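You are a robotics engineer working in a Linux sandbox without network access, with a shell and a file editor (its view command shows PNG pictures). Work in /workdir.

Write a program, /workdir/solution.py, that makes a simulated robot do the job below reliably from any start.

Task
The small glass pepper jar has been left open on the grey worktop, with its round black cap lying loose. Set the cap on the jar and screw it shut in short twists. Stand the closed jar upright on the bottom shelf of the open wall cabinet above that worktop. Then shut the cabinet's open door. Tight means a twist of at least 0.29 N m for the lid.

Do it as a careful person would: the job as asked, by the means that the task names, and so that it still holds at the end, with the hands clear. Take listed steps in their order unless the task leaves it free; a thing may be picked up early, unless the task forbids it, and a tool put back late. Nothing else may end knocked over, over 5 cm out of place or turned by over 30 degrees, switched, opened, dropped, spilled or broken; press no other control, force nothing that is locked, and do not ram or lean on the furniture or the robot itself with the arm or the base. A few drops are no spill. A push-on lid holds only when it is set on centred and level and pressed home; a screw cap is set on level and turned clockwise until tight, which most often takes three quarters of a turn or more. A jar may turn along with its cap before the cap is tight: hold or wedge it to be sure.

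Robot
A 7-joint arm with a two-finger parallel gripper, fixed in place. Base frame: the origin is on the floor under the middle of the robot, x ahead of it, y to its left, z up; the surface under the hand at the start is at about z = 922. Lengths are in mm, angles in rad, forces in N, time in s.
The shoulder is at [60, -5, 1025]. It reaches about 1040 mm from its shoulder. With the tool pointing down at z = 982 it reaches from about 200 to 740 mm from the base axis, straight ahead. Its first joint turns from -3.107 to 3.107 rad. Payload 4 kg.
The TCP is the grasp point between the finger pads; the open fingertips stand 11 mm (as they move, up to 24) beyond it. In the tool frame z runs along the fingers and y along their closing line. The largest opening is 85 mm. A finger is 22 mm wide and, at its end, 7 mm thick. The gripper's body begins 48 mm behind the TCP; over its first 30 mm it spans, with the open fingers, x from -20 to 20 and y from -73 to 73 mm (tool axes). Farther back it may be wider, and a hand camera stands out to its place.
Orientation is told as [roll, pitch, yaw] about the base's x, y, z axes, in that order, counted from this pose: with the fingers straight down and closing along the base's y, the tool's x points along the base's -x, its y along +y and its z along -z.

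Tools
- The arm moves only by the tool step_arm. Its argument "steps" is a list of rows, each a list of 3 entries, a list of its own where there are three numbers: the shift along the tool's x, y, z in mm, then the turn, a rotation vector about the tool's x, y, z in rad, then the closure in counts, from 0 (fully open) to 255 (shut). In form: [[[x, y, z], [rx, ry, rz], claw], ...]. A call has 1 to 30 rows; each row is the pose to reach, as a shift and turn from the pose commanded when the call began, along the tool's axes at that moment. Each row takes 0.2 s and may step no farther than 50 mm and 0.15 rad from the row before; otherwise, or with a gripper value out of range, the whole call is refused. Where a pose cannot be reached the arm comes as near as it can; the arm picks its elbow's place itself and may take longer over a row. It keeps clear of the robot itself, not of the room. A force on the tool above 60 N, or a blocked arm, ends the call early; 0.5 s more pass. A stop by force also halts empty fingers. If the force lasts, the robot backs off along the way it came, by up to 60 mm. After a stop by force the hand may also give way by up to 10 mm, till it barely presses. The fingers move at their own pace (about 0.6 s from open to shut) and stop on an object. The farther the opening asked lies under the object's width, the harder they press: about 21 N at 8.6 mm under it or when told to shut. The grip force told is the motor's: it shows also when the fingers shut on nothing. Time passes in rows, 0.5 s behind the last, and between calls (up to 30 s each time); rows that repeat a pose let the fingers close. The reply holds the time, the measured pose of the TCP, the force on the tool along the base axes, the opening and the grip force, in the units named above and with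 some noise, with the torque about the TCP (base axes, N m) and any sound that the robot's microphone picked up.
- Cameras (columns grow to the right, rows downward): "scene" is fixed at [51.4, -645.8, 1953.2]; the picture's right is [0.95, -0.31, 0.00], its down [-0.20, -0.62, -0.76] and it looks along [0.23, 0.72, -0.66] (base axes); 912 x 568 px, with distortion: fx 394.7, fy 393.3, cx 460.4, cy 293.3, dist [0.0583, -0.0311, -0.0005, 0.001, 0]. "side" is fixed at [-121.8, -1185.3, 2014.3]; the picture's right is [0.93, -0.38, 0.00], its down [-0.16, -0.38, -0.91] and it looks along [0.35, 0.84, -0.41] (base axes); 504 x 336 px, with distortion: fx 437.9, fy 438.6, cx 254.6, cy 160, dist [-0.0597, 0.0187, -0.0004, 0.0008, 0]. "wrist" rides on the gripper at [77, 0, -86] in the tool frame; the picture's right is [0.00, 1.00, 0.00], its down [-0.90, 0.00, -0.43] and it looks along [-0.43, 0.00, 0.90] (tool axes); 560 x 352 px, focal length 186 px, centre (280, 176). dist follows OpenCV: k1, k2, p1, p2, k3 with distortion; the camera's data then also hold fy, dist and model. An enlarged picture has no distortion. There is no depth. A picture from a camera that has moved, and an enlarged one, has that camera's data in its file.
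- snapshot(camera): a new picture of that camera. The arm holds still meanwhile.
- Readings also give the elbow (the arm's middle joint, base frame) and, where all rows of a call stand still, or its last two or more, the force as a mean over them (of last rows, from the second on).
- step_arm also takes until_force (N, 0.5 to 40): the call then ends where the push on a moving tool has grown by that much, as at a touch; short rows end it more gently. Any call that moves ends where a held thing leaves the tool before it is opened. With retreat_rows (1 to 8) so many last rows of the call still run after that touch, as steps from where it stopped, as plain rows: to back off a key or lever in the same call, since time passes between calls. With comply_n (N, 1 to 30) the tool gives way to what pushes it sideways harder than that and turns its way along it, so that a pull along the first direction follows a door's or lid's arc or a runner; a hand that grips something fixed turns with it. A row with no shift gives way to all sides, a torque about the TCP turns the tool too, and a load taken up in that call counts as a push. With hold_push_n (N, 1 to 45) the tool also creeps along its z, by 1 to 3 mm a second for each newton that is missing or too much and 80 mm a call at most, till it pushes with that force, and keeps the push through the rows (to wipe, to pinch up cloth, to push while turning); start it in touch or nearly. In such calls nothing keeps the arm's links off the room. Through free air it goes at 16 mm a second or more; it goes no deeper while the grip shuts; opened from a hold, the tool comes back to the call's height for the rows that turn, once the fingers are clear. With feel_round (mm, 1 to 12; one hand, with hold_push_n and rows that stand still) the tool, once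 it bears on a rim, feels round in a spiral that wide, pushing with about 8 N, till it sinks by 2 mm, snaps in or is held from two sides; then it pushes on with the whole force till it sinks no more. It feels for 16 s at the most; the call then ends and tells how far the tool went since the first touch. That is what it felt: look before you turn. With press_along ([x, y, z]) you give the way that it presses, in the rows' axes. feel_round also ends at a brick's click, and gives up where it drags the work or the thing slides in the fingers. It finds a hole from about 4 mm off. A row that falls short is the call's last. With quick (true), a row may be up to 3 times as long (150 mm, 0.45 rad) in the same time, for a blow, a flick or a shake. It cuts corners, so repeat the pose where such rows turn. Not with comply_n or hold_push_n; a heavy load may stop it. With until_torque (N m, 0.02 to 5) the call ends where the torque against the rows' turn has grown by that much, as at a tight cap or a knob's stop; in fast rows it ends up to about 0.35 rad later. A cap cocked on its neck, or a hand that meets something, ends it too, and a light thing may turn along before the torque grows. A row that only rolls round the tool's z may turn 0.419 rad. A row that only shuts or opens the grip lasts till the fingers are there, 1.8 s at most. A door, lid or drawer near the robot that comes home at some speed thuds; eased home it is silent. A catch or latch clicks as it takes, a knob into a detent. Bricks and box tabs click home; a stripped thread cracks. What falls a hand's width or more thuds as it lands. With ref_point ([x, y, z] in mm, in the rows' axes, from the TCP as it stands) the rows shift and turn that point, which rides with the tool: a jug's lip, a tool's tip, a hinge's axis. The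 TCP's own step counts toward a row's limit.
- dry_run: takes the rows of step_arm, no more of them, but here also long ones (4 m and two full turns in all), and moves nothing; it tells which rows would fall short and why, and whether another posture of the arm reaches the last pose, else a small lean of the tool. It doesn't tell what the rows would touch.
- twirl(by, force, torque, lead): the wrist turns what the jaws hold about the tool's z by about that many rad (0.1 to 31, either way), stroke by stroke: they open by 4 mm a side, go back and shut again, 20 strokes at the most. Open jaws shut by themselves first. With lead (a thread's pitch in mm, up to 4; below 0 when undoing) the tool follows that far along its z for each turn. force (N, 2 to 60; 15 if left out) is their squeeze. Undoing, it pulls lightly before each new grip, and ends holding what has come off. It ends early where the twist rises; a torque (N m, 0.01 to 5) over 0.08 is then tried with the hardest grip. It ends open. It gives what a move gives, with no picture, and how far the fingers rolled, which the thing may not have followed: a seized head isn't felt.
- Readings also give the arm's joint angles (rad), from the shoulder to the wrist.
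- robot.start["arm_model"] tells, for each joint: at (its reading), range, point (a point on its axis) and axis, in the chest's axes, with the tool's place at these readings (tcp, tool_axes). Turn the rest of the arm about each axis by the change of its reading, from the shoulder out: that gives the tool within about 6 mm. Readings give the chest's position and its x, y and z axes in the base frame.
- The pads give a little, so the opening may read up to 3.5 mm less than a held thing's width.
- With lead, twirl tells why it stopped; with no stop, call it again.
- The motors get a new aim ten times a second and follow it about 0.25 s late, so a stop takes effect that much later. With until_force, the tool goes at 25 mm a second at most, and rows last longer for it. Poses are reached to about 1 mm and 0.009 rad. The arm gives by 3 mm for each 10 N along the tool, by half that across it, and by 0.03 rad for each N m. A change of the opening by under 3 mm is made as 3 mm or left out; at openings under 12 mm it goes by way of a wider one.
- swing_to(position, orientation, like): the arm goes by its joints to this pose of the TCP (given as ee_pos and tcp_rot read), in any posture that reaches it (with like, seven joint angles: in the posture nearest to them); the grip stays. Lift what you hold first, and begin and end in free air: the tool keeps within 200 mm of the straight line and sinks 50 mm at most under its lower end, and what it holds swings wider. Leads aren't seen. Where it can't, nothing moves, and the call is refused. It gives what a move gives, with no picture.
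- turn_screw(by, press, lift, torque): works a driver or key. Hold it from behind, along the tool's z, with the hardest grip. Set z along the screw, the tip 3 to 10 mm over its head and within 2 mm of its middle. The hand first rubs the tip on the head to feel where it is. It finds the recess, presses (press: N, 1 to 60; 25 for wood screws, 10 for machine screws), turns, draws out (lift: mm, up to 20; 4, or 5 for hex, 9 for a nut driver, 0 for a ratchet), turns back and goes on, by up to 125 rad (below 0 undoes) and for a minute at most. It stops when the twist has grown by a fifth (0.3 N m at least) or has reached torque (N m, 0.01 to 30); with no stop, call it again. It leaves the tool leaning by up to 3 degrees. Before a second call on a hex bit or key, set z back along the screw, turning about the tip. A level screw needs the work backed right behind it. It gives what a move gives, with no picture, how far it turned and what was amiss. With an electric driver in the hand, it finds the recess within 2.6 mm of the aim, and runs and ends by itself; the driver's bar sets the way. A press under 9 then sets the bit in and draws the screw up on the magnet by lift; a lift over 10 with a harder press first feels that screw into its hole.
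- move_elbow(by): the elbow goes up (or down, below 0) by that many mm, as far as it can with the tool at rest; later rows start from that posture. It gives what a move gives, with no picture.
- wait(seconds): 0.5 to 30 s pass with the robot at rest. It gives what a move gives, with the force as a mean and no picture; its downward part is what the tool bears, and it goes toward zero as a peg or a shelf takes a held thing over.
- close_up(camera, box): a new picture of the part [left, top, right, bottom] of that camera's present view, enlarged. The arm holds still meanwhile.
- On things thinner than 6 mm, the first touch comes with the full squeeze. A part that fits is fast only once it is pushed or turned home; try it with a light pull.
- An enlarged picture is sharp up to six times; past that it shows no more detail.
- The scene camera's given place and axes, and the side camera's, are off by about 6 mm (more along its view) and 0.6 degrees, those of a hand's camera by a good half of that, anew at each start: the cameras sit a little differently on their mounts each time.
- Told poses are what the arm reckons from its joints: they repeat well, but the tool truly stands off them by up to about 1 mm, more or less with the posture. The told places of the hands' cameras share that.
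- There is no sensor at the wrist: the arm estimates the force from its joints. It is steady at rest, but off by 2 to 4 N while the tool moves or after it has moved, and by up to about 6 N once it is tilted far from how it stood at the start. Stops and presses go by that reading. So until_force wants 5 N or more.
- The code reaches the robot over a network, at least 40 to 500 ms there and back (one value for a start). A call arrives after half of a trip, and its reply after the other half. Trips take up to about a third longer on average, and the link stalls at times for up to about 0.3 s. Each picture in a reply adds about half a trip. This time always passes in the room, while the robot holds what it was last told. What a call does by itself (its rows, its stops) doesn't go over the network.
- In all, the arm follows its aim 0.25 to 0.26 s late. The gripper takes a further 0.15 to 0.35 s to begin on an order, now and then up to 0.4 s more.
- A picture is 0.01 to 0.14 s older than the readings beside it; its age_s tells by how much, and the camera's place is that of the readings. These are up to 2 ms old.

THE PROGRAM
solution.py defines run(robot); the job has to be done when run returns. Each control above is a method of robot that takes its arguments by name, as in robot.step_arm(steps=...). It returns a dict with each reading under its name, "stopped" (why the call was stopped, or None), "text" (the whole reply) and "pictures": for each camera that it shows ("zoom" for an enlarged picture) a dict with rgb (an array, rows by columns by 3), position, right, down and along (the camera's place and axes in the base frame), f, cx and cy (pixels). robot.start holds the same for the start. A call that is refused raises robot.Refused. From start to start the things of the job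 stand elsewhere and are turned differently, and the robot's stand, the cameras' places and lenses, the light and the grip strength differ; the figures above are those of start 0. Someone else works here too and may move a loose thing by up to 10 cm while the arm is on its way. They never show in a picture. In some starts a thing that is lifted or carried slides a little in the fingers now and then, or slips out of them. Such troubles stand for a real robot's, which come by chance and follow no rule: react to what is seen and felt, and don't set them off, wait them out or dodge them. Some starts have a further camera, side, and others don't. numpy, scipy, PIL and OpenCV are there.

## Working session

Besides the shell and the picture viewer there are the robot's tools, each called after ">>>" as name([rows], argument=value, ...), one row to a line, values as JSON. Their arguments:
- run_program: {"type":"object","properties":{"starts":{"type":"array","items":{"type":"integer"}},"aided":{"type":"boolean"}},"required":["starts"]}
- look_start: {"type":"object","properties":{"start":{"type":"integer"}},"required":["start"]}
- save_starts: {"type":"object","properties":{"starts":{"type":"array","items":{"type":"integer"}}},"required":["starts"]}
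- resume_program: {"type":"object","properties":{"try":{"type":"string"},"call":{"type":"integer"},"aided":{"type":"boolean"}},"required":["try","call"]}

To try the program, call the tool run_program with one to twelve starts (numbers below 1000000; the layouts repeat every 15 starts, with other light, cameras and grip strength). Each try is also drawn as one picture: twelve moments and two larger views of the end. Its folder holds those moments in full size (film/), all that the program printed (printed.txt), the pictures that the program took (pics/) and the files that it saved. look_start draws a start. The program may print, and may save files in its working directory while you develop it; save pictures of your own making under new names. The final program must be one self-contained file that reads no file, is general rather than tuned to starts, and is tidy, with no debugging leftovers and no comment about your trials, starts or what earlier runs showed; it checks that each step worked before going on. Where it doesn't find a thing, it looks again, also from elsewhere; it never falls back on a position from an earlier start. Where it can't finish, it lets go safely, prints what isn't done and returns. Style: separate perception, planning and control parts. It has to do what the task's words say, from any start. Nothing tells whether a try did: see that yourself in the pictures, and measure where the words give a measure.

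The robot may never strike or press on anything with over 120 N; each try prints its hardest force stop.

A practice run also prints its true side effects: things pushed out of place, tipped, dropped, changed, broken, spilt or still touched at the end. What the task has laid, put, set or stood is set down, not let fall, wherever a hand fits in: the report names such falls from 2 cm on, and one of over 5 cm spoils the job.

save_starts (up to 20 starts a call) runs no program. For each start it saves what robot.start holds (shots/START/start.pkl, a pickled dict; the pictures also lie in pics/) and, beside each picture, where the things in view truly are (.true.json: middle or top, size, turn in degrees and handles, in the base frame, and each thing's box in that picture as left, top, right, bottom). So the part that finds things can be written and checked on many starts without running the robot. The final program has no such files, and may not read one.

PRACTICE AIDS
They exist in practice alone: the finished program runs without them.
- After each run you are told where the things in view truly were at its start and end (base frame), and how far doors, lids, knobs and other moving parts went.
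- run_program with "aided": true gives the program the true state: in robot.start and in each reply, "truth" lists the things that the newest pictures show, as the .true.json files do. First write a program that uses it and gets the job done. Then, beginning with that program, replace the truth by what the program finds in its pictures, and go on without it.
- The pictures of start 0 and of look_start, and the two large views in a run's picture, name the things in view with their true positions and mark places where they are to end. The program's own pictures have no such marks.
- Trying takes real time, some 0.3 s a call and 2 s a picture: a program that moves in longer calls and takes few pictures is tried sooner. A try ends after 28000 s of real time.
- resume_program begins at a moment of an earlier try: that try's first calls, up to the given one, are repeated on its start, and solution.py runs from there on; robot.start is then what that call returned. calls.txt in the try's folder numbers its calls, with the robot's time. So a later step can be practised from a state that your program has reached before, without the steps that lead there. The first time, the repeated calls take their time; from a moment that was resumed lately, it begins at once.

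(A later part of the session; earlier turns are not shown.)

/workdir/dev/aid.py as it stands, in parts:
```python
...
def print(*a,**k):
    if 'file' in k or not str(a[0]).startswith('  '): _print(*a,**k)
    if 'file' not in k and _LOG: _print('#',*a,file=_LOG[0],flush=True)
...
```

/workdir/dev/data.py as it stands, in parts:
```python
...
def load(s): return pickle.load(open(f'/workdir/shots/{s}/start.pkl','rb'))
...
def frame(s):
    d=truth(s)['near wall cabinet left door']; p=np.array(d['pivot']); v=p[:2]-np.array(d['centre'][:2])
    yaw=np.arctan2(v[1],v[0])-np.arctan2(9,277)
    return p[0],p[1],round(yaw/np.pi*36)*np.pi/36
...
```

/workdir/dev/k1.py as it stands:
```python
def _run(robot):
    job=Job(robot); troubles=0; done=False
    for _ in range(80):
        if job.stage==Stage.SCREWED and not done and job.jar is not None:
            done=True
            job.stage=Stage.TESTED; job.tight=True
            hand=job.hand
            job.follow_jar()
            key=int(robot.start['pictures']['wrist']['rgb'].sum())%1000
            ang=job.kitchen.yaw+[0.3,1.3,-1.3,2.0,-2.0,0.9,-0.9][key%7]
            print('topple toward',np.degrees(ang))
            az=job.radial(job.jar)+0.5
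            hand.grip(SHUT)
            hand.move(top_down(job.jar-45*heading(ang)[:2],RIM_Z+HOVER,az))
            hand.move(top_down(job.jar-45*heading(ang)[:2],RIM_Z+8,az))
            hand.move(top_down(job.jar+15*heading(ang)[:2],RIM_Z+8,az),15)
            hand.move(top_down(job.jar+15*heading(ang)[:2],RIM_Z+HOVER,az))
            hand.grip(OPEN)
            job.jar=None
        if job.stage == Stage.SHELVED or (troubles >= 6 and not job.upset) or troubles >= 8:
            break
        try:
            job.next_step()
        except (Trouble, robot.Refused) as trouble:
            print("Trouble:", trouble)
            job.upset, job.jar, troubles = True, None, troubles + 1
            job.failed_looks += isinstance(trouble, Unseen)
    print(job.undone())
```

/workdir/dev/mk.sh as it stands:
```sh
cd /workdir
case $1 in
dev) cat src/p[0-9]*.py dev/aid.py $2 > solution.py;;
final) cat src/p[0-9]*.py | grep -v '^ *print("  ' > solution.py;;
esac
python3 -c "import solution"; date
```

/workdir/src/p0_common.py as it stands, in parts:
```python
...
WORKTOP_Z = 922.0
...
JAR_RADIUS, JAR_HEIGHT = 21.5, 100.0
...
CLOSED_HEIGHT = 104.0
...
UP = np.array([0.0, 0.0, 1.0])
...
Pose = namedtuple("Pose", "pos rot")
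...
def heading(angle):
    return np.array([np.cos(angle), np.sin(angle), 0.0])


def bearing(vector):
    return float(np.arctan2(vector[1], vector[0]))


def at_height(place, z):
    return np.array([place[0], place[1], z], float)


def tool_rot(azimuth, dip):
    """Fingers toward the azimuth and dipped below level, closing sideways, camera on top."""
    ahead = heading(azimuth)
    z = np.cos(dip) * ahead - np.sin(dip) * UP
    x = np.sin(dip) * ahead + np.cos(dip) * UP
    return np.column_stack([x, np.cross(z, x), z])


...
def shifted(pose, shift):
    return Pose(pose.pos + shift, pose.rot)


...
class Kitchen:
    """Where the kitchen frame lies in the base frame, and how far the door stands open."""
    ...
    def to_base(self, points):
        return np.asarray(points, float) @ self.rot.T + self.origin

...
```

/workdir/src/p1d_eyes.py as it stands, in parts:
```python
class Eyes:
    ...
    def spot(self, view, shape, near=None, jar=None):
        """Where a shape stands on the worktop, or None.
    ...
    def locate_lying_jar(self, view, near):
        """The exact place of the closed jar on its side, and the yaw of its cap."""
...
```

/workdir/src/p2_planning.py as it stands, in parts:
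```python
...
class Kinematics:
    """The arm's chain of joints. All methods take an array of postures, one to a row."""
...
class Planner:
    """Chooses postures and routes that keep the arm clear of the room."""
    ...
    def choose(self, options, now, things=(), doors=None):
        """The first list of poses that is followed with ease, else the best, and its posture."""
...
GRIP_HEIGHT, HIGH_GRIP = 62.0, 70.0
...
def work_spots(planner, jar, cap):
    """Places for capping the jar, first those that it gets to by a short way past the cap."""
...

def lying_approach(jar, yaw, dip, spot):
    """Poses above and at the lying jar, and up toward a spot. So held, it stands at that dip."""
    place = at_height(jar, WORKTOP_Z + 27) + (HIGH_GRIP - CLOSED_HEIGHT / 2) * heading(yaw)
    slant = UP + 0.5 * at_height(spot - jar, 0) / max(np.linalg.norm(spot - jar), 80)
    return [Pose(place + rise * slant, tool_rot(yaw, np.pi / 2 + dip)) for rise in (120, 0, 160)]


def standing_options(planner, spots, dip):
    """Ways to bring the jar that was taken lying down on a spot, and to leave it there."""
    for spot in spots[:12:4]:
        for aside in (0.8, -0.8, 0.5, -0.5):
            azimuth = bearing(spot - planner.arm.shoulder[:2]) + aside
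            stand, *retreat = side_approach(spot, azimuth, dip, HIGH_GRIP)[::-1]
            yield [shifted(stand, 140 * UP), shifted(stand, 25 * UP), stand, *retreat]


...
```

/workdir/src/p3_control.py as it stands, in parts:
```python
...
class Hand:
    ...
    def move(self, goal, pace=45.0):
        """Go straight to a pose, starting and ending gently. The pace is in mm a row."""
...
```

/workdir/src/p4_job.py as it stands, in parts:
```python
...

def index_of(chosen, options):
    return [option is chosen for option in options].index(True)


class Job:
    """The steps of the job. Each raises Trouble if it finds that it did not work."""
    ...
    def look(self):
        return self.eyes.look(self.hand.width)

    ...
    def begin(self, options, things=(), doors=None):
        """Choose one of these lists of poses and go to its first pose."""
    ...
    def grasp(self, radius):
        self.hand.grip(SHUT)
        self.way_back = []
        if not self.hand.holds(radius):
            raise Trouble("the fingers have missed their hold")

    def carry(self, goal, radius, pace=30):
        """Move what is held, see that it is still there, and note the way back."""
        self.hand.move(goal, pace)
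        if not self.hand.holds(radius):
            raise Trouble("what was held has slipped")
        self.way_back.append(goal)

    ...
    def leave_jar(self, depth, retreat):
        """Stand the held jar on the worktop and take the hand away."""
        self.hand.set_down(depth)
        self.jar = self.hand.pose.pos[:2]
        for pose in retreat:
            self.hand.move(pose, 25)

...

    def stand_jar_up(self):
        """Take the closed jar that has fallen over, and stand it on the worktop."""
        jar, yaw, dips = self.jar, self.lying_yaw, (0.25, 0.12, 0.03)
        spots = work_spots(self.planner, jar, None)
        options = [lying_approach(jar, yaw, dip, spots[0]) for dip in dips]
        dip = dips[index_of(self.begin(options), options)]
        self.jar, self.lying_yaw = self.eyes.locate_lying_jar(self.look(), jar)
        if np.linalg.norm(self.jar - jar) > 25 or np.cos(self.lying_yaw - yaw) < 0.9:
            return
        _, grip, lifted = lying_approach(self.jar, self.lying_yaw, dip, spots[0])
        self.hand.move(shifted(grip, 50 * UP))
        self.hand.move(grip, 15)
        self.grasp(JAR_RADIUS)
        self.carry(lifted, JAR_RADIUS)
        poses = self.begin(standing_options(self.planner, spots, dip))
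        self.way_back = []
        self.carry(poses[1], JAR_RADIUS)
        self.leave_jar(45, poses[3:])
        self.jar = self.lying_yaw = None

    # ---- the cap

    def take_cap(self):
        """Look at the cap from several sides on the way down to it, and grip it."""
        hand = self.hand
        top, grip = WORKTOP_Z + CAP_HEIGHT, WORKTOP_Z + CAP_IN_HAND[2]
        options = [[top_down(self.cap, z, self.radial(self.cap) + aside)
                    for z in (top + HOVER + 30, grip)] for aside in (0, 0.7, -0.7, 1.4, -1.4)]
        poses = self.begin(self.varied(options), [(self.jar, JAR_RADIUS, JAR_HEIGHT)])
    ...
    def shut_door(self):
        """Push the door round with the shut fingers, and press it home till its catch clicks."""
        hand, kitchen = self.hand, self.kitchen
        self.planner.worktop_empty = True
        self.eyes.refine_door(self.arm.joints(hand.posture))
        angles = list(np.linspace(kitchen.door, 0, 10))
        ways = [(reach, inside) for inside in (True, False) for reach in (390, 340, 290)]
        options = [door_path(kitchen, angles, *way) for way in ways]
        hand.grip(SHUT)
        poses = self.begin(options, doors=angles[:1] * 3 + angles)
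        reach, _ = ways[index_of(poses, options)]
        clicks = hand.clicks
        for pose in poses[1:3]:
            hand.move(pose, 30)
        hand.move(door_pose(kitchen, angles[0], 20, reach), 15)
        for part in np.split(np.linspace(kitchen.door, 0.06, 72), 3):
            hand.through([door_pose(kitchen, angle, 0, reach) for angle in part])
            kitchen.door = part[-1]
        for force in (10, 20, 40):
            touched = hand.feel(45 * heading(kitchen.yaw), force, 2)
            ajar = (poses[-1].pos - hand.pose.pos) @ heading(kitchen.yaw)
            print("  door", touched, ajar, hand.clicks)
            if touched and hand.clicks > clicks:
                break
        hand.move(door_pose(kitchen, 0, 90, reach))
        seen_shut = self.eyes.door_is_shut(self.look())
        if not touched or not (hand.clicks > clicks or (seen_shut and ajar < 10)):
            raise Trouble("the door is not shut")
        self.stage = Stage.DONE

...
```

```bash
cd /workdir; for s in 414 417 418; do r=runs/055_start$s; echo $r; n=$(grep -n "topple" $r/log.txt | head -1 | cut -d: -f1); sed -n "$((n-1)),$((n+17))p" $r/log.txt | cut -c1-150 | grep -v swing; grep -n "heard" $r/log.txt | sed 's/ F .*heard/ heard/' | head -3; done; grep -n "Trouble" runs/055_start414/log.txt;  for s in 416 423; do grep -B2 -A0 "Trouble" runs/055_start$s/log.txt | cut -c1-120; grep -A12 Trouble runs/055_start$s/log.txt | grep snapshot | head -1; done
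```

```text
runs/055_start414
#   jar [ 561.22 -230.29  922.  ] 0.67
# topple toward 74.4026622534169
76 _run/grip t 136.4 p [559.3, -231.9, 1099.3] F [-0.4, 0.2, -1.3] M [0.24, -0.21, 0.01] w 0.0 29.6 q [-0.44  0.6   0.    0.85 -0.    1.69  0.56]  mea
77 _run/move t 137.4 p [548.6, -273.8, 1107.4] F [-0.7, -0.3, -0.6] M [0.03, -0.01, 0.2] w 0.0 29.8 q [-0.51  0.64  0.02  0.76 -0.01  1.75  0.59]  
78 _run/move t 138.7 p [548.8, -273.6, 1030.4] F [0.6, -1.3, -0.5] M [0.24, -0.14, -0.03] w 0.0 29.5 q [-0.5   0.63  0.02  1.02 -0.01  1.49  0.59]  
79 _run/move t 140.7 p [565.7, -215.5, 1030.3] F [-0.7, -0.5, -1.4] M [0.31, -0.14, 0.05] w 0.0 29.9 q [-0.4   0.6   0.01  1.08 -0.    1.47  0.48]  
80 _run/move t 141.9 p [565.0, -215.7, 1106.9] F [1.0, -0.1, -0.7] M [0.2, 0.11, 0.01] w 0.0 29.2 q [-0.4   0.6   0.01  0.83 -0.01  1.71  0.48]  
81 _run/grip t 143.8 p [565.1, -215.7, 1107.3] F [1.1, 0.0, -0.6] M [0.16, 0.15, -0.04] w 85.3 0.0 q [-0.4   0.6   0.01  0.83 -0.01  1.71  0.48]  mean
#   begin [ 0.33 -0.35  0.82  1.72 -0.05  1.11  0.54] [ 0.34 -0.35  0.83  1.72 -0.05  1.11  0.55] 1
83 survey/look/look snapshot wrist ('spice jar', [29585.0, 6047.0, -59990.0], 11.0, 78) 90.0
84 next_step/survey/move t 148.9 p [390.7, -62.6, 1200.2] F [-0.4, 0.3, -0.8] M [0.18, -0.29, 0.24] w 85.3 0.1 q [ 0.18 -0.41  0.3   1.84  0.05  1.07 
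85 survey/look/look snapshot wrist ('spice jar', [29585.0, 6047.0, -59990.0], 11.0, 78) 90.0
#   closed [ 400.45 -525.51  922.  ] 0.36 None None 0.0
#   survey None None [727.17 245.26   0.  ] -0.009999999999999998 4
#   begin [ 0.09 -0.22  0.    1.62  0.04  1.37 -0.1 ] [ 0.09 -0.22  0.    1.62  0.03  1.37 -0.09] 0
87 survey/look/look snapshot wrist ('spice jar', [29585.0, 6047.0, -59990.0], 11.0, 78) 90.0
88 next_step/survey/move t 155.7 p [388.9, -112.1, 1200.1] F [-1.3, -1.4, 0.3] M [0.03, -0.37, 0.11] w 85.3 0.0 q [-0.   -0.18  0.36  1.58 -0.07  1.38
108:81 _run/grip t 143.8 p [565.1, -215.7, 1107.3] heard: crash, thud
runs/055_start417
#   jar [ 354.   -467.04  922.  ] 0.72
# topple toward -27.501974166279517
78 _run/grip t 138.5 p [352.2, -467.7, 1099.3] F [-1.2, -1.1, -0.6] M [0.16, 0.08, 0.03] w 0.0 23.4 q [-0.99  0.61  0.07  0.84 -0.04  1.7   0.57]  mea
79 _run/move t 139.5 p [313.6, -445.6, 1107.4] F [0.7, -1.5, 0.0] M [0.28, 0.17, 0.08] w 0.0 24.1 q [-1.01  0.49  0.08  1.02 -0.04  1.63  0.57]  
80 _run/move t 140.7 p [314.4, -446.2, 1029.9] F [-1.2, -0.6, 0.8] M [0.0, -0.01, 0.07] w 0.0 24.0 q [-1.01  0.5   0.08  1.24 -0.04  1.4   0.57]  
81 _run/move t 142.5 p [367.8, -474.6, 1030.4] F [-0.8, -0.1, 0.0] M [-0.27, 0.17, -0.11] w 0.0 23.9 q [-0.96  0.64  0.08  1.   -0.04  1.5   0.52]  
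82 _run/move t 143.6 p [367.8, -474.0, 1107.1] F [-1.4, -0.6, -0.9] M [-0.04, 0.1, 0.03] w 0.0 23.9 q [-0.96  0.65  0.09  0.74 -0.05  1.75  0.51]  
83 _run/grip t 145.4 p [367.0, -472.9, 1106.7] F [0.1, -0.3, 0.1] M [-0.1, 0.21, -0.04] w 85.2 0.0 q [-0.97  0.65  0.08  0.74 -0.06  1.75  0.52]  mean
#   begin [-0.11 -0.45  0.61  1.8   0.3   1.1  -0.09] [-0.13 -0.45  0.6   1.8   0.29  1.09 -0.08] -1
86 survey/look/look snapshot wrist ('spice jar', [328.0, -633.0, 944.0], 56.0, 90) 90.0
87 next_step/survey/move t 151.7 p [340.2, -217.1, 1199.5] F [0.0, -1.1, -0.5] M [-0.04, -0.03, 0.0] w 85.2 0.0 q [-0.2  -0.34  0.19  1.81  0.33  1.1 
88 survey/look/look snapshot wrist ('spice jar', [328.0, -633.0, 944.0], 56.0, 90) 90.0
#   closed [  15.11 -551.01  922.  ] 0.35 [ 324.34 -626.79  922.  ] 2.617993877991494 0.79
#   survey [ 324.34 -626.79] None [ 789.45 -232.83    0.  ] -0.79 4
#   begin [-1.27  0.59  0.01  1.   -0.18  1.37 -2.37] [-1.25  0.59  0.07  1.   -0.21  1.38 -2.35] 0
runs/055_start418
#   jar [ 525.97 -304.75  922.  ] 0.71
# topple toward -114.50970791257453
79 _run/grip t 143.9 p [525.5, -303.3, 1099.1] F [-0.3, -0.6, -1.3] M [0.15, -0.17, -0.19] w 0.0 17.3 q [-0.56  0.62  0.05  0.81 -0.03  1.71  0.57]  m
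80 _run/move t 144.8 p [544.3, -264.1, 1107.6] F [1.2, -0.5, -0.4] M [0.06, 0.0, -0.11] w 0.0 17.3 q [-0.48  0.6   0.06  0.82 -0.04  1.71  0.44]  
81 _run/move t 146.0 p [545.2, -263.4, 1031.0] F [1.6, -2.2, 0.1] M [0.35, 0.22, 0.15] w 0.0 17.4 q [-0.47  0.6   0.05  1.07 -0.03  1.47  0.44]  
82 _run/move t 147.9 p [520.1, -318.5, 1029.7] F [2.0, -1.5, -0.2] M [0.3, 0.25, 0.02] w 0.0 17.4 q [-0.58  0.62  0.06  1.03 -0.04  1.48  0.56]  
83 _run/move t 149.1 p [520.0, -318.2, 1107.5] F [1.9, 0.5, -2.0] M [-0.12, 0.17, 0.07] w 0.0 17.8 q [-0.58  0.64  0.07  0.77 -0.04  1.74  0.55]  
84 _run/grip t 150.8 p [520.0, -318.2, 1107.6] F [1.9, 0.5, -1.8] M [-0.13, 0.17, 0.07] w 84.7 0.0 q [-0.58  0.64  0.07  0.76 -0.04  1.75  0.55]  mean
#   begin [ 0.35 -0.34  0.82  1.72 -0.04  1.11  0.52] [ 0.34 -0.34  0.81  1.72 -0.05  1.11  0.53] -1
86 survey/look/look snapshot wrist ('spice jar', [658.0, -405.0, 944.0], -13.0, 90) ('lid', [648.0, -449.0, 944.0], -13.0, 90) 90.0
87 next_step/survey/move t 155.8 p [396.5, -56.3, 1200.4] F [0.9, -0.7, -2.7] M [-0.03, -0.29, 0.16] w 84.7 0.1 q [ 0.19 -0.39  0.28  1.83  0.05  1.07
88 survey/look/look snapshot wrist ('spice jar', [658.0, -405.0, 944.0], -13.0, 90) 90.0
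#   closed [ 404.19 -521.25  922.  ] 0.34 [ 660.36 -409.84  922.  ] 4.537856055185257 0.85
#   survey [ 660.36 -409.84] None [723.89 248.13   0.  ] 0.004285714285714287 4
# Trouble: the arm cannot get there
89 next_step/withdraw/grip t 160.8 p [397.0, -56.0, 1200.3] F [0.7, -0.5, -2.9] M [-0.06, -0.34, 0.14] w 84.7 0.1 q [ 0.19 -0.39  0.29  1.83  0.05  1.
#   begin [ 0.37 -0.37  0.81  1.73 -0.01  1.11  0.48] [ 0.36 -0.37  0.8   1.73 -0.02  1.12  0.49] -1
149:# Trouble: the jar was not found
193:# Trouble: the jar was not found
236:# Trouble: the jar was not found
269:# Trouble: the arm cannot get there
309:# Trouble: the jar was not found
353:# Trouble: the jar was not found
113 take_jar/grasp/grip t 231.5 p [580.9, -113.3, 984.3] F [2.3, 3.9, -0.2] M [-0.35, 0.07, -0.58] w 42.5 25.1 q [-1.5  
114 shelve_jar/carry/move t 232.9 p [582.4, -111.4, 1044.4] F [1.5, 4.9, 0.0] M [-0.25, 0.05, -0.71] w 32.0 0.0 q [-1.56
# Trouble: stopped in row 3: the held thing left the tool; the commanded pose is now the measured one
119 survey/look/look snapshot wrist ('spice jar', [589.0, -122.0, 972.0], -133.0, 0) ('lid', [589.0, -122.0, 1017.0], 133.0, 0) 90.0
128 shelve_jar/carry/move t 289.4 p [298.3, -502.0, 1044.6] F [-1.1, -3.6, -3.2] M [0.24, -0.51, 0.14] w 42.2 40.4 q [-1
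129 shelve_jar/carry/move t 291.2 p [317.6, -501.0, 1083.4] F [-2.6, -2.9, -1.5] M [0.38, -0.29, -0.15] w 2.0 2.8 q [-1.
# Trouble: stopped in row 5: the held thing left the tool; the commanded pose is now the measured one
135 survey/look/look snapshot wrist ('spice jar', [302.0, -503.0, 972.0], -12.0, 0) ('lid', [302.0, -503.0, 1017.0], 50.0, 0) 90.0
```

```bash
cd /workdir; python3 - <<'E'
import re
def cut(f,start,end,new):
    s=open(f).read(); i=s.index(start); j=s.index(end,i); open(f,'w').write(s[:i]+new+s[j:])
cut('src/p2_planning.py','def lying_approach','def standing_options','''def lying_options(planner, jar, yaw, spot):
    """Ways to take the lying jar: from above, at it, and away with it.

    A hand that leans toward the cap can stand it up. Failing that, a hand that is slanted
    outward reaches farther, and lays it down again at the spot.
    """
    middle, there = at_height(jar, WORKTOP_Z + 27), at_height(spot, WORKTOP_Z + 27)
    distance = np.linalg.norm(there - middle)
    slant = UP + 0.5 * (there - middle) / max(distance, 80)
    place = middle + (HIGH_GRIP - CLOSED_HEIGHT / 2) * heading(yaw)
    for lean in (0.25, 0.12, 0.03):
        grip = Pose(place, tool_rot(yaw, np.pi / 2 + lean))
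        yield [shifted(grip, 120 * slant), grip, shifted(grip, 160 * slant)]
    radial = bearing(jar - planner.arm.shoulder[:2])
    aside = (yaw - radial + np.pi / 2) % np.pi - np.pi / 2
    for dip in (1.2, 1.0, 0.85) if distance > 40 else ():
        rot = tool_rot(radial + aside - np.clip(aside, -0.4, 0.4), dip)
        yield [Pose(place, rot)
               for place in (middle + 120 * slant, middle, there + 25 * UP, there + 120 * UP)]


''')
cut('src/p4_job.py','    def stand_jar_up','    # ---- the cap','''    def stand_jar_up(self):
        """Take the closed jar that has fallen over and stand it up, or first fetch it nearer."""
        jar, yaw = self.jar, self.lying_yaw
        spots = work_spots(self.planner, jar, None)
        poses = self.begin(lying_options(self.planner, jar, yaw, spots[0]))
        self.jar, self.lying_yaw = self.eyes.locate_lying_jar(self.look(), jar)
        if np.linalg.norm(self.jar - jar) > 25 or np.cos(self.lying_yaw - yaw) < 0.97:
            return
        grip = shifted(poses[1], at_height(self.jar - jar, 0))
        self.hand.move(shifted(grip, 50 * UP))
        self.hand.move(grip, 15)
        self.grasp(JAR_RADIUS)
        self.carry(poses[2], JAR_RADIUS)
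        lean = -np.arcsin(grip.rot[2, 0])
        if lean > 0:
            poses = self.begin(standing_options(self.planner, spots, lean))
            self.way_back = []
            self.carry(poses[1], JAR_RADIUS)
        self.leave_jar(45, poses[3:])
        self.jar = self.lying_yaw = None

''')
s=open('src/p4_job.py').read()
s=s.replace('''def index_of(chosen, options):
    return [option is chosen for option in options].index(True)


''','').replace("        reach, _ = ways[index_of(poses, options)]\n","        reach = next(way[0] for way, option in zip(ways, options) if option is poses)\n")
open('src/p4_job.py','w').write(s)
E
cat > dev/k10.py <<'E'
from lib import *
import sys
s=int(sys.argv[1])
st=data.load(s); arm=Kinematics(st); K=Kitchen(*data.frame(s)); pl=Planner(arm,K)
now=np.array([0.18,-0.41,0.3,1.84,0.05,1.07,0.12])
for x in (-310,-220,-130,-40,50):
    row=[]
    for y in (-100,-250,-400,-550,-700):
        jar=K.to_base([x,y,0])[:2]; spots=work_spots(pl,jar,None); c=''
        for yaw in np.arange(6)*np.pi/3+0.2:
            try:
                poses,q=pl.choose(lying_options(pl,jar,yaw,spots[0]),now); c+='S' if len(poses)==3 else 'f'
            except Trouble: c+='-'
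        row.append(c+'(%d)'%np.linalg.norm(jar-arm.shoulder[:2]))
    print(s,x,*row,flush=True)
E
cd dev; export OMP_NUM_THREADS=1 OPENBLAS_NUM_THREADS=1; python3 k10.py 0 > /tmp/a0 & python3 k10.py 12 > /tmp/a1; wait; cat /tmp/a0 /tmp/a1
```

```text
0 -310 SSSSSS(384) SSSSSS(355) SSSSSS(387) SSSSSS(467) SSSSSf(576)
0 -220 SSSSSS(468) SSSSSS(445) SSSSSS(471) SSSSSS(539) SSSSSf(636)
0 -130 SSSSSS(554) SSSSSS(535) SSSSSS(557) SSSSSS(615) fSSSff(701)
0 -40 ffSSSf(642) ffSSSf(625) fSSSSf(644) ffSSff(695) ffSfff(772)
0 50 fffSff(730) fffSff(715) fffSff(731) ffffff(777) f-ff-f(847)
12 -310 SfSSSS(451) SSSSSS(387) SSSSSS(375) SSSSSS(421) SSSSSS(509)
12 -220 SSSSSS(527) SSSSSS(474) SSSSSS(465) SSSSSS(502) SSSSSS(578)
12 -130 fSSSSf(608) SSSSSS(562) SSSSSS(554) SSSSSS(586) SSSSff(652)
12 -40 fSSSff(691) fSSSff(651) fSSSff(644) fSSSff(672) fSSfff(730)
12 50 ffffff(775) ffSfff(740) ffSfff(734) ffSfff(758) -ff-ff(810)
```

```bash
cd /workdir; sed -i 's/\[0.3,1.3,-1.3,2.0,-2.0,0.9,-0.9\]/[0.3,0.1,-0.3,0.5,-2.0,-0.5,-0.1]/' dev/k1.py; bash dev/mk.sh dev dev/k1.py
```

```text
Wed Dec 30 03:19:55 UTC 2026
```

>>> run_program(starts=[417,418,425,426,427,429], aided=true)

```text
start 417: the program ran to its end; ended at 293 s after 150 calls; force stops 0; side effects: none; picture: runs/056_start417/film.png
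truly, at the start (base frame, mm): spice jar middle [566.0, -532.0, 972.0], turned 67.0 degrees; near wall cabinet bottom shelf top [523.0, -747.0, 1382.0], turned -135.0 degrees; near wall cabinet left door middle [591.0, -43.0, 1748.0], turned to 90.0 degrees (shut 0.0, open 100.0); lid middle [424.0, -354.0, 931.0], turned -45.0 degrees; range oven dial middle [596.0, 101.0, 852.0], turned to 0.0 degrees (shut 0.0, open 260.0)
truly, at the end (base frame, mm): spice jar middle [657.0, -513.0, 1432.0], turned 121.0 degrees; near wall cabinet bottom shelf top [523.0, -747.0, 1382.0], turned -135.0 degrees; near wall cabinet left door middle [591.0, -43.0, 1748.0], turned to 90.0 degrees (shut 0.0, open 100.0); lid middle [657.0, -513.0, 1477.0], turned 150.0 degrees; egg cup middle [634.0, -678.0, 1413.0], turned -114.0 degrees; tall glass middle [775.0, -617.0, 1457.0], turned -155.0 degrees; mug middle [863.0, -476.0, 1429.0], turned -133.0 degrees; mug middle [558.0, -811.0, 1429.0], turned -136.0 degrees
truly, parts that move: near wall cabinet left door turns from 0 (shut) to 100 (open) degrees: 90 at the start, 90 to 90 on the way, 90 at the end; range oven dial turns from 0 (shut) to 260 (open) degrees: 0 at the start, 0 to 0 on the way, 0 at the end; near base cabinet drawer slides from 0 (shut) to 360 (open) mm: 0 at the start, 0 to 0 on the way, 0 at the end; impact driver chuck turns from 0 (shut) to 360 (open) degrees: 0 at the start, 0 to 0 on the way, 0 at the end
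topple toward -27.583825279869636
['the door is not shut']

start 418: the program ran to its end; ended at 422 s after 227 calls; force stops 0; side effects: spice jar/cap on the floor; spice jar broken; spilled 37 ml or g; something was spilt; picture: runs/056_start418/film.png
truly, at the start (base frame, mm): spice jar middle [627.0, -355.0, 972.0], turned 54.0 degrees; near wall cabinet left door middle [448.0, 237.0, 1748.0], turned to 90.0 degrees (shut 0.0, open 100.0); lid middle [550.0, -100.0, 931.0], turned 0.0 degrees; near base cabinet drawer middle [612.0, -48.0, 772.0], slid to 0.0 (shut 0.0, open 360.0)
truly, at the end (base frame, mm): spice jar middle [29650.0, 6006.0, -59997.0], turned 96.0 degrees; near wall cabinet left door middle [448.0, 237.0, 1748.0], turned to 90.0 degrees (shut 0.0, open 100.0); range oven dial middle [350.0, 343.0, 852.0], turned to 0.0 degrees (shut 0.0, open 260.0)
truly, parts that move: near wall cabinet left door turns from 0 (shut) to 100 (open) degrees: 90 at the start, 90 to 90 on the way, 90 at the end; near base cabinet drawer slides from 0 (shut) to 360 (open) mm: 0 at the start, 0 to 0 on the way, 0 at the end; impact driver chuck turns from 0 (shut) to 360 (open) degrees: 0 at the start, 0 to 0 on the way, 0 at the end; impact driver trigger slides from 0 (shut) to 7 (open) mm: -0 at the start, -0 to -0 on the way, -0 at the end; range oven dial turns from 0 (shut) to 260 (open) degrees: 0 at the start, 0 to 0 on the way, 0 at the end
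topple toward -114.50970791257453
Trouble: the jar was not found
Trouble: the arm cannot get there
Trouble: the jar was not found
Trouble: the jar was not found
Trouble: the arm cannot get there
Trouble: the jar was not found
['the jar is not on the shelf', 'the door is not shut']

start 425: the program ran to its end; ended at 316 s after 163 calls; force stops 0; side effects: none; picture: runs/056_start425/film.png
truly, at the start (base frame, mm): spice jar middle [717.0, -228.0, 972.0], turned 119.0 degrees; near wall cabinet left door middle [448.0, 237.0, 1748.0], turned to 90.0 degrees (shut 0.0, open 100.0); lid middle [550.0, -100.0, 931.0], turned 0.0 degrees; near base cabinet drawer middle [612.0, -48.0, 772.0], slid to 0.0 (shut 0.0, open 360.0)
truly, at the end (base frame, mm): spice jar middle [825.0, -46.0, 1432.0], turned 114.0 degrees; near wall cabinet bottom shelf top [898.0, -308.0, 1382.0], turned -90.0 degrees; near wall cabinet left door middle [448.0, 237.0, 1748.0], turned to 90.0 degrees (shut 0.0, open 100.0); lid middle [825.0, -46.0, 1477.0], turned 129.0 degrees; egg cup middle [928.0, -181.0, 1413.0], turned -69.0 degrees; tall glass middle [984.0, -38.0, 1457.0], turned -110.0 degrees; mug middle [947.0, 124.0, 1429.0], turned -88.0 degrees; mug middle [968.0, -329.0, 1429.0], turned -91.0 degrees
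truly, parts that move: near wall cabinet left door turns from 0 (shut) to 100 (open) degrees: 90 at the start, 90 to 90 on the way, 90 at the end; near base cabinet drawer slides from 0 (shut) to 360 (open) mm: 0 at the start, 0 to 0 on the way, 0 at the end; impact driver chuck turns from 0 (shut) to 360 (open) degrees: 0 at the start, 0 to 0 on the way, 0 at the end; impact driver trigger slides from 0 (shut) to 7 (open) mm: -0 at the start, -0 to -0 on the way, -0 at the end; impact driver direction switch turns from 0 (shut) to 50 (open) degrees: 0 at the start, 0 to 0 on the way, 0 at the end
topple toward 16.697627172383992
Trouble: stopped in row 7: the held thing left the tool; the commanded pose is now the measured one
Trouble: what was held has slipped
['the door is not shut']

start 426: the program ran to its end; ended at 303 s after 130 calls; force stops 0; side effects: none; picture: runs/056_start426/film.png
truly, at the start (base frame, mm): spice jar middle [800.0, -206.0, 972.0], turned -114.0 degrees; near wall cabinet left door middle [498.0, 187.0, 1748.0], turned to 90.0 degrees (shut 0.0, open 100.0); lid middle [600.0, -150.0, 931.0], turned 0.0 degrees; near base cabinet drawer middle [662.0, -98.0, 772.0], slid to 0.0 (shut 0.0, open 360.0)
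truly, at the end (base frame, mm): spice jar middle [877.0, -96.0, 1432.0], turned -72.0 degrees; near wall cabinet bottom shelf top [948.0, -358.0, 1382.0], turned -90.0 degrees; near wall cabinet left door middle [498.0, 187.0, 1748.0], turned to 90.0 degrees (shut 0.0, open 100.0); lid middle [877.0, -96.0, 1477.0], turned -175.0 degrees; egg cup middle [978.0, -231.0, 1413.0], turned -69.0 degrees; tall glass middle [1034.0, -88.0, 1457.0], turned -110.0 degrees; mug middle [997.0, 74.0, 1429.0], turned -88.0 degrees; mug middle [1018.0, -379.0, 1429.0], turned -91.0 degrees
truly, parts that move: near wall cabinet left door turns from 0 (shut) to 100 (open) degrees: 90 at the start, 90 to 90 on the way, 90 at the end; near base cabinet drawer slides from 0 (shut) to 360 (open) mm: 0 at the start, 0 to 0 on the way, 0 at the end
topple toward -114.3460056853943
['the door is not shut']

start 427: the program ran to its end; ended at 258 s after 129 calls; force stops 0; side effects: none; picture: runs/056_start427/film.png
truly, at the start (base frame, mm): spice jar middle [578.0, -199.0, 972.0], turned 141.0 degrees; near wall cabinet left door middle [448.0, 237.0, 1748.0], turned to 90.0 degrees (shut 0.0, open 100.0); lid middle [550.0, -100.0, 931.0], turned 0.0 degrees; near base cabinet drawer middle [612.0, -48.0, 772.0], slid to 0.0 (shut 0.0, open 360.0)
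truly, at the end (base frame, mm): spice jar middle [822.0, -43.0, 1432.0], turned 155.0 degrees; near wall cabinet bottom shelf top [898.0, -308.0, 1382.0], turned -90.0 degrees; near wall cabinet left door middle [448.0, 237.0, 1748.0], turned to 90.0 degrees (shut 0.0, open 100.0); lid middle [822.0, -43.0, 1477.0], turned 149.0 degrees; egg cup middle [928.0, -181.0, 1413.0], turned -69.0 degrees; tall glass middle [984.0, -38.0, 1457.0], turned -110.0 degrees; mug middle [947.0, 124.0, 1429.0], turned -88.0 degrees; mug middle [968.0, -329.0, 1429.0], turned -91.0 degrees
truly, parts that move: near wall cabinet left door turns from 0 (shut) to 100 (open) degrees: 90 at the start, 90 to 90 on the way, 90 at the end; near base cabinet drawer slides from 0 (shut) to 360 (open) mm: 0 at the start, 0 to 0 on the way, 0 at the end
topple toward -114.50970791257453
['the door is not shut']

start 429: the program ran to its end; ended at 265 s after 141 calls; force stops 0; side effects: none; picture: runs/056_start429/film.png
truly, at the start (base frame, mm): spice jar middle [787.0, -158.0, 972.0], turned -120.0 degrees; near wall cabinet bottom shelf top [898.0, -308.0, 1382.0], turned -90.0 degrees; near wall cabinet left door middle [448.0, 237.0, 1748.0], turned to 90.0 degrees (shut 0.0, open 100.0); lid middle [550.0, -100.0, 931.0], turned 0.0 degrees; near base cabinet drawer middle [612.0, -48.0, 772.0], slid to 0.0 (shut 0.0, open 360.0)
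truly, at the end (base frame, mm): spice jar middle [822.0, -42.0, 1432.0], turned 115.0 degrees; near wall cabinet bottom shelf top [898.0, -308.0, 1382.0], turned -90.0 degrees; near wall cabinet left door middle [448.0, 237.0, 1748.0], turned to 90.0 degrees (shut 0.0, open 100.0); lid middle [822.0, -42.0, 1477.0], turned 16.0 degrees; egg cup middle [928.0, -181.0, 1413.0], turned -69.0 degrees; tall glass middle [984.0, -38.0, 1457.0], turned -110.0 degrees; mug middle [947.0, 124.0, 1429.0], turned -88.0 degrees; mug middle [968.0, -329.0, 1429.0], turned -91.0 degrees
truly, parts that move: near wall cabinet left door turns from 0 (shut) to 100 (open) degrees: 90 at the start, 90 to 90 on the way, 90 at the end; near base cabinet drawer slides from 0 (shut) to 360 (open) mm: 0 at the start, 0 to 0 on the way, 0 at the end
topple toward -5.402173496947762
['the door is not shut']
```

```bash
cd /workdir; grep -n "heard" runs/056_start418/log.txt | sed 's/ F .*heard/ heard/' | head -3; for s in 417 425 429; do r=runs/056_start$s; echo $r; sed -n '/topple/,$p' $r/log.txt | grep -E "stand_jar|Trouble|lying|survey/look|withdraw|leave_jar|heard" | sed -E 's/ F \[.*\] M \[[^]]*\]//; s/ q \[[^]]*\]//' | cut -c1-150 | head -42; done
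```

```text
111:84 _run/grip t 148.8 p [535.9, -299.8, 1107.0] heard: crash, thud
runs/056_start417
86 survey/look/look snapshot wrist ('spice jar', [315.0, -655.0, 944.0], 57.0, 90) 90.0
88 survey/look/look snapshot wrist ('spice jar', [315.0, -655.0, 944.0], 57.0, 90) 90.0
91 stand_jar_up/look/look snapshot wrist ('spice jar', [315.0, -655.0, 944.0], 57.0, 90) ('lid', [353.0, -679.0, 944.0], 57.0, 90) 90.0
#   lying [ 317.75 -656.47  922.  ] 325.0 0.81
92 next_step/stand_jar_up/move t 162.2 p [317.9, -656.1, 998.4] w 85.2 0.2  
93 next_step/stand_jar_up/move t 163.8 p [318.0, -656.2, 948.9] w 85.2 0.1  
94 stand_jar_up/grasp/grip t 165.9 p [318.1, -656.2, 949.5] w 41.2 30.7  mean force: [0.01, 0.07, 2.15]
95 stand_jar_up/carry/move t 168.1 p [275.4, -509.8, 974.4] w 42.4 30.8  
96 leave_jar/set_down/feel t 170.8 p [275.7, -510.3, 960.0] w 42.0 30.5  stopped in row 11: the force on the tool changed by as much as was asked; the
97 leave_jar/set_down/feel t 172.2 p [275.3, -509.7, 959.9] w 42.0 30.9  stopped in row 4: the force on the tool changed by as much as was asked; the 
98 leave_jar/set_down/grip t 173.8 p [275.3, -509.7, 959.9] w 85.2 0.0  mean force: [-0.78, -0.85, 1.16]
99 stand_jar_up/leave_jar/move t 175.7 p [277.0, -509.6, 1068.9] w 85.2 0.1  
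102 survey/look/look snapshot wrist ('spice jar', [270.0, -514.0, 944.0], 36.0, 90) ('lid', [296.0, -551.0, 944.0], -145.0, 90) 90.0
104 survey/look/look snapshot wrist ('spice jar', [270.0, -514.0, 944.0], 36.0, 90) ('lid', [296.0, -551.0, 944.0], -145.0, 90) 90.0
108 stand_jar_up/look/look snapshot wrist ('spice jar', [270.0, -514.0, 944.0], 36.0, 90) ('lid', [296.0, -551.0, 944.0], -145.0, 90) 90.0
#   lying [ 270.39 -515.61  922.  ] 305.0 0.88
109 next_step/stand_jar_up/move t 199.2 p [281.7, -529.2, 998.1] w 85.2 0.0  
110 next_step/stand_jar_up/move t 200.8 p [281.9, -529.2, 948.8] w 85.2 0.0  
111 stand_jar_up/grasp/grip t 203.1 p [282.0, -529.6, 949.3] w 43.2 30.4  mean force: [-1.26, -0.32, 0.54]
112 stand_jar_up/carry/move t 205.5 p [288.7, -523.5, 1109.1] w 43.2 30.8  
117 stand_jar_up/carry/move t 219.8 p [277.4, -509.4, 1017.0] w 42.0 27.4  
118 leave_jar/set_down/feel t 223.4 p [277.7, -509.4, 993.0] w 42.0 26.4  stopped in row 15: the force on the tool changed by as much as was asked; th
119 leave_jar/set_down/feel t 224.7 p [277.9, -509.3, 992.9] w 42.0 27.1  stopped in row 4: the force on the tool changed by as much as was asked; the
120 leave_jar/set_down/grip t 226.5 p [277.1, -509.7, 992.9] w 84.8 0.1  mean force: [-1.07, -0.2, 1.14]
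121 stand_jar_up/leave_jar/move t 228.1 p [206.7, -482.7, 1017.2] w 84.8 0.0  
122 stand_jar_up/leave_jar/move t 229.8 p [206.7, -482.8, 1112.5] w 84.8 0.0  
127 survey/look/look snapshot wrist ('spice jar', [282.0, -511.0, 972.0], 139.0, 0) ('lid', [282.0, -511.0, 1017.0], 169.0, 0) 90.0
129 survey/look/look snapshot wrist ('spice jar', [282.0, -511.0, 972.0], 139.0, 0) ('lid', [282.0, -511.0, 1017.0], 169.0, 0) 90.0
149 shelve_jar/withdraw/grip t 290.6 p [592.9, -447.2, 1443.7] w 85.2 0.0  mean force: [-0.95, -1.99, -1.04]
150 shelve_jar/withdraw/move t 292.6 p [522.9, -375.7, 1454.0] w 85.2 0.1  
runs/056_start425
88 survey/look/look snapshot wrist ('spice jar', [622.0, -218.0, 944.0], 120.0, 90) ('lid', [661.0, -196.0, 944.0], 120.0, 90) 90.0
90 survey/look/look snapshot wrist ('spice jar', [622.0, -218.0, 944.0], 120.0, 90) ('lid', [661.0, -196.0, 944.0], 120.0, 90) 90.0
93 stand_jar_up/look/look snapshot wrist ('spice jar', [622.0, -218.0, 944.0], 120.0, 90) ('lid', [661.0, -196.0, 944.0], 120.0, 90) 90.0
#   lying [ 623.72 -218.4   922.  ] 29.999999999999996 0.77
94 next_step/stand_jar_up/move t 172.0 p [639.4, -209.2, 999.0] w 85.1 0.1  
95 next_step/stand_jar_up/move t 173.8 p [639.7, -208.9, 949.3] w 85.1 0.1  
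96 stand_jar_up/grasp/grip t 175.9 p [639.7, -208.9, 949.3] w 42.5 37.1  mean force: [-0.51, 0.23, 1.68]
97 stand_jar_up/carry/move t 177.7 p [602.0, -203.2, 1066.9] w 4.4 2.9  stopped in row 7: the held thing left the tool; the commanded pose is now the 
# Trouble: stopped in row 7: the held thing left the tool; the commanded pose is now the measured one
98 next_step/withdraw/grip t 179.5 p [602.0, -203.3, 1067.1] w 85.1 0.2  mean force: [0.28, 0.3, 0.59]
99 next_step/withdraw/move t 181.5 p [602.2, -201.5, 1151.0] w 85.1 0.0  
100 next_step/withdraw/move t 182.5 p [602.2, -201.5, 1150.8] w 85.1 0.0  
103 survey/look/look snapshot wrist ('spice jar', [572.0, -117.0, 944.0], 118.0, 90) ('lid', [612.0, -96.0, 944.0], 118.0, 90) 90.0
105 survey/look/look snapshot wrist ('spice jar', [572.0, -117.0, 944.0], 118.0, 90) ('lid', [612.0, -96.0, 944.0], 118.0, 90) 90.0
107 stand_jar_up/look/look snapshot wrist ('spice jar', [572.0, -117.0, 944.0], 118.0, 90) ('lid', [612.0, -96.0, 944.0], 118.0, 90) 90.0
#   lying [ 574.21 -114.94  922.  ] 25.0 0.78
108 next_step/stand_jar_up/move t 200.0 p [589.8, -105.5, 998.5] w 85.1 0.0  
109 next_step/stand_jar_up/move t 201.6 p [589.5, -105.9, 948.5] w 85.1 0.1  
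110 stand_jar_up/grasp/grip t 203.9 p [589.3, -105.9, 949.2] w 42.9 36.3  mean force: [-0.63, -0.25, 0.7]
111 stand_jar_up/carry/move t 206.3 p [587.6, -111.1, 1108.9] w 42.9 37.0  
116 stand_jar_up/carry/move t 223.3 p [571.8, -119.8, 1016.9] w 41.1 31.8  
117 leave_jar/set_down/feel t 226.9 p [571.8, -120.0, 994.7] w 41.1 32.3  stopped in row 15: the force on the tool changed by as much as was asked; th
118 leave_jar/set_down/feel t 228.2 p [571.6, -119.9, 994.7] w 41.1 32.3  stopped in row 3: the force on the tool changed by as much as was asked; the
119 leave_jar/set_down/grip t 230.0 p [571.6, -119.8, 994.6] w 85.1 0.1  mean force: [1.56, -0.22, -3.06]
120 stand_jar_up/leave_jar/move t 231.6 p [509.2, -160.8, 1016.8] w 85.1 0.1  
121 stand_jar_up/leave_jar/move t 233.5 p [509.2, -159.9, 1113.0] w 85.1 0.0  
125 survey/look/look snapshot wrist ('spice jar', [582.0, -112.0, 972.0], 137.0, 0) ('lid', [582.0, -112.0, 1017.0], 152.0, 0) 90.0
127 survey/look/look snapshot wrist ('spice jar', [582.0, -112.0, 972.0], 137.0, 0) ('lid', [582.0, -112.0, 1017.0], 152.0, 0) 90.0
# Trouble: what was held has slipped
136 withdraw/set_down/feel t 265.5 p [579.2, -111.1, 1036.9] w 38.5 34.2  stopped in row 4: the force on the tool changed by as much as was asked; the
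137 withdraw/set_down/feel t 266.7 p [579.0, -111.0, 1036.9] w 38.5 34.1  stopped in row 3: the force on the tool changed by as much as was asked; the
138 withdraw/set_down/grip t 268.7 p [579.0, -111.0, 1036.8] w 84.7 0.0  mean force: [0.91, -0.51, -2.78]
139 next_step/withdraw/grip t 269.7 p [579.0, -111.0, 1036.8] w 84.7 0.0  mean force: [0.95, -0.54, -2.84]
140 next_step/withdraw/move t 271.4 p [511.3, -139.3, 1061.2] w 84.7 0.1  
141 next_step/withdraw/move t 272.6 p [510.5, -138.8, 1106.9] w 84.7 0.0  
143 survey/look/look snapshot wrist ('spice jar', [579.0, -103.0, 972.0], 137.0, 0) ('lid', [579.0, -103.0, 1017.0], 153.0, 0) 90.0
145 survey/look/look snapshot wrist ('spice jar', [579.0, -103.0, 972.0], 137.0, 0) ('lid', [579.0, -103.0, 1017.0], 153.0, 0) 90.0
162 shelve_jar/withdraw/grip t 313.7 p [734.3, -45.4, 1443.6] w 85.1 0.0  mean force: [1.36, 0.92, -2.5]
163 shelve_jar/withdraw/move t 315.9 p [633.6, -45.5, 1454.7] w 85.1 0.1  
runs/056_start429
84 survey/look/look snapshot wrist ('spice jar', [622.0, -355.0, 944.0], 84.0, 90) ('lid', [666.0, -360.0, 944.0], 84.0, 90) 90.0
86 survey/look/look snapshot wrist ('spice jar', [622.0, -355.0, 944.0], 84.0, 90) 90.0
88 stand_jar_up/look/look snapshot wrist ('spice jar', [622.0, -355.0, 944.0], 84.0, 90) ('lid', [666.0, -360.0, 944.0], 84.0, 90) 90.0
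#   lying [ 620.91 -354.18  922.  ] 355.0 0.8
89 next_step/stand_jar_up/move t 154.0 p [620.9, -353.9, 999.3] w 85.2 0.1  
90 next_step/stand_jar_up/move t 155.8 p [620.7, -354.3, 949.3] w 85.2 0.0  
91 stand_jar_up/grasp/grip t 158.0 p [620.2, -354.5, 949.5] w 41.5 33.5  mean force: [1.19, -0.79, -1.37]
92 stand_jar_up/carry/move t 159.8 p [528.2, -296.0, 974.0] w 41.5 33.1  
93 leave_jar/set_down/feel t 163.6 p [528.5, -296.5, 949.3] w 41.5 33.6  stopped in row 16: the force on the tool changed by as much as was asked; the
94 leave_jar/set_down/feel t 165.0 p [528.7, -296.6, 949.3] w 41.5 33.2  stopped in row 4: the force on the tool changed by as much as was asked; the 
95 leave_jar/set_down/grip t 166.7 p [528.5, -296.5, 949.4] w 85.2 0.0  mean force: [0.66, -1.22, -1.61]
96 stand_jar_up/leave_jar/move t 168.9 p [527.8, -296.6, 1069.1] w 85.2 0.0  
98 survey/look/look snapshot wrist ('spice jar', [526.0, -294.0, 943.0], 57.0, 90) ('lid', [563.0, -318.0, 943.0], 62.0, 90) 90.0
100 survey/look/look snapshot wrist ('spice jar', [526.0, -294.0, 943.0], 57.0, 90) ('lid', [563.0, -318.0, 943.0], 62.0, 90) 90.0
103 stand_jar_up/look/look snapshot wrist ('spice jar', [526.0, -294.0, 943.0], 57.0, 90) ('lid', [563.0, -318.0, 943.0], 62.0, 90) 90.0
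#   lying [ 525.87 -295.16  922.  ] 325.0 0.81
104 next_step/stand_jar_up/move t 184.2 p [541.6, -304.0, 999.0] w 85.2 0.1  
105 next_step/stand_jar_up/move t 185.9 p [541.6, -304.0, 948.2] w 85.2 0.1  
106 stand_jar_up/grasp/grip t 188.4 p [541.6, -304.0, 948.4] w 41.5 33.5  mean force: [1.0, -1.62, 0.18]
107 stand_jar_up/carry/move t 190.7 p [539.1, -305.6, 1109.2] w 41.3 33.0  
112 stand_jar_up/carry/move t 204.9 p [523.0, -296.7, 1016.2] w 41.3 33.3  
113 leave_jar/set_down/feel t 208.6 p [523.2, -296.7, 992.4] w 41.3 33.3  stopped in row 16: the force on the tool changed by as much as was asked; th
114 leave_jar/set_down/feel t 210.0 p [523.0, -296.5, 992.4] w 41.3 33.8  stopped in row 4: the force on the tool changed by as much as was asked; the
115 leave_jar/set_down/grip t 211.7 p [523.5, -296.7, 992.3] w 85.2 0.1  mean force: [0.6, -1.29, -3.43]
116 stand_jar_up/leave_jar/move t 213.3 p [450.4, -314.3, 1017.7] w 85.2 0.0  
117 stand_jar_up/leave_jar/move t 215.0 p [450.4, -313.5, 1112.5] w 85.2 0.1  
121 survey/look/look snapshot wrist ('spice jar', [533.0, -294.0, 972.0], 118.0, 0) ('lid', [533.0, -294.0, 1017.0], 18.0, 0) 90.0
123 survey/look/look snapshot wrist ('spice jar', [533.0, -294.0, 972.0], 118.0, 0) ('lid', [533.0, -294.0, 1017.0], 18.0, 0) 90.0
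140 shelve_jar/withdraw/grip t 263.4 p [729.6, -43.5, 1443.1] w 84.7 0.0  mean force: [0.63, -1.2, -3.54]
141 shelve_jar/withdraw/move t 265.4 p [629.4, -43.0, 1452.9] w 84.7 0.1  
```

```bash
cd /workdir; bash dev/mk.sh final; cp solution.py work/final_v1.py; awk 'length>100' solution.py; grep -n -i -E "truth|debug|start[0-9]|open\(|trial" solution.py; sed -n '/^# Control/,$p' solution.py | sed -n '128,175p'
```

```text
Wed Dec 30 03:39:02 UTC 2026
            raise Trouble(self.reading["stopped"] or "a swing fell short")

    def move_elbow(self, by):
        self.reading = self.robot.move_elbow(by=float(by))
        if self.reading["stopped"]:
            raise Trouble(self.reading["stopped"])


TIGHT = 0.29
TWISTING_PUSH, TESTING_PUSH = 48.0, 55.5
PALM_Z = WORKTOP_Z + CLOSED_HEIGHT - PALM_DEPTH


class Stage(IntEnum):
    """How far the job has come."""
    OPEN, CAPPED, SCREWED, TIGHTENED, TESTED, AT_SHELF, SHELVED, DONE = range(8)


class Job:
    """The steps of the job. Each raises Trouble if it finds that it did not work."""

    def __init__(self, robot):
        self.hand, self.eyes, self.arm = Hand(robot), Eyes(robot), Kinematics(robot.start)
        self.kitchen = self.planner = None
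        self.jar = self.cap = self.lying_yaw = None
        self.stage, self.tight, self.upset = Stage.OPEN, False, False
        self.twists, self.failed_looks, self.way_back = 0, 0, []

    # ---- getting about

    def look(self):
        return self.eyes.look(self.hand.width)

    def radial(self, place):
        return bearing(place - self.arm.shoulder[:2])

    def swing_part(self, goal, halvings=2):
        """One straight swing of the joints. If it is refused: its halves, and at last rows."""
        start = self.hand.posture
        try:
            self.hand.swing(goal, self.arm.pose(goal))
        except self.hand.robot.Refused:
            if halvings:
                self.swing_part((start + goal) / 2, halvings - 1)
                self.swing_part(goal, halvings - 1)
            else:
                self.hand.move(self.arm.pose(goal))
```

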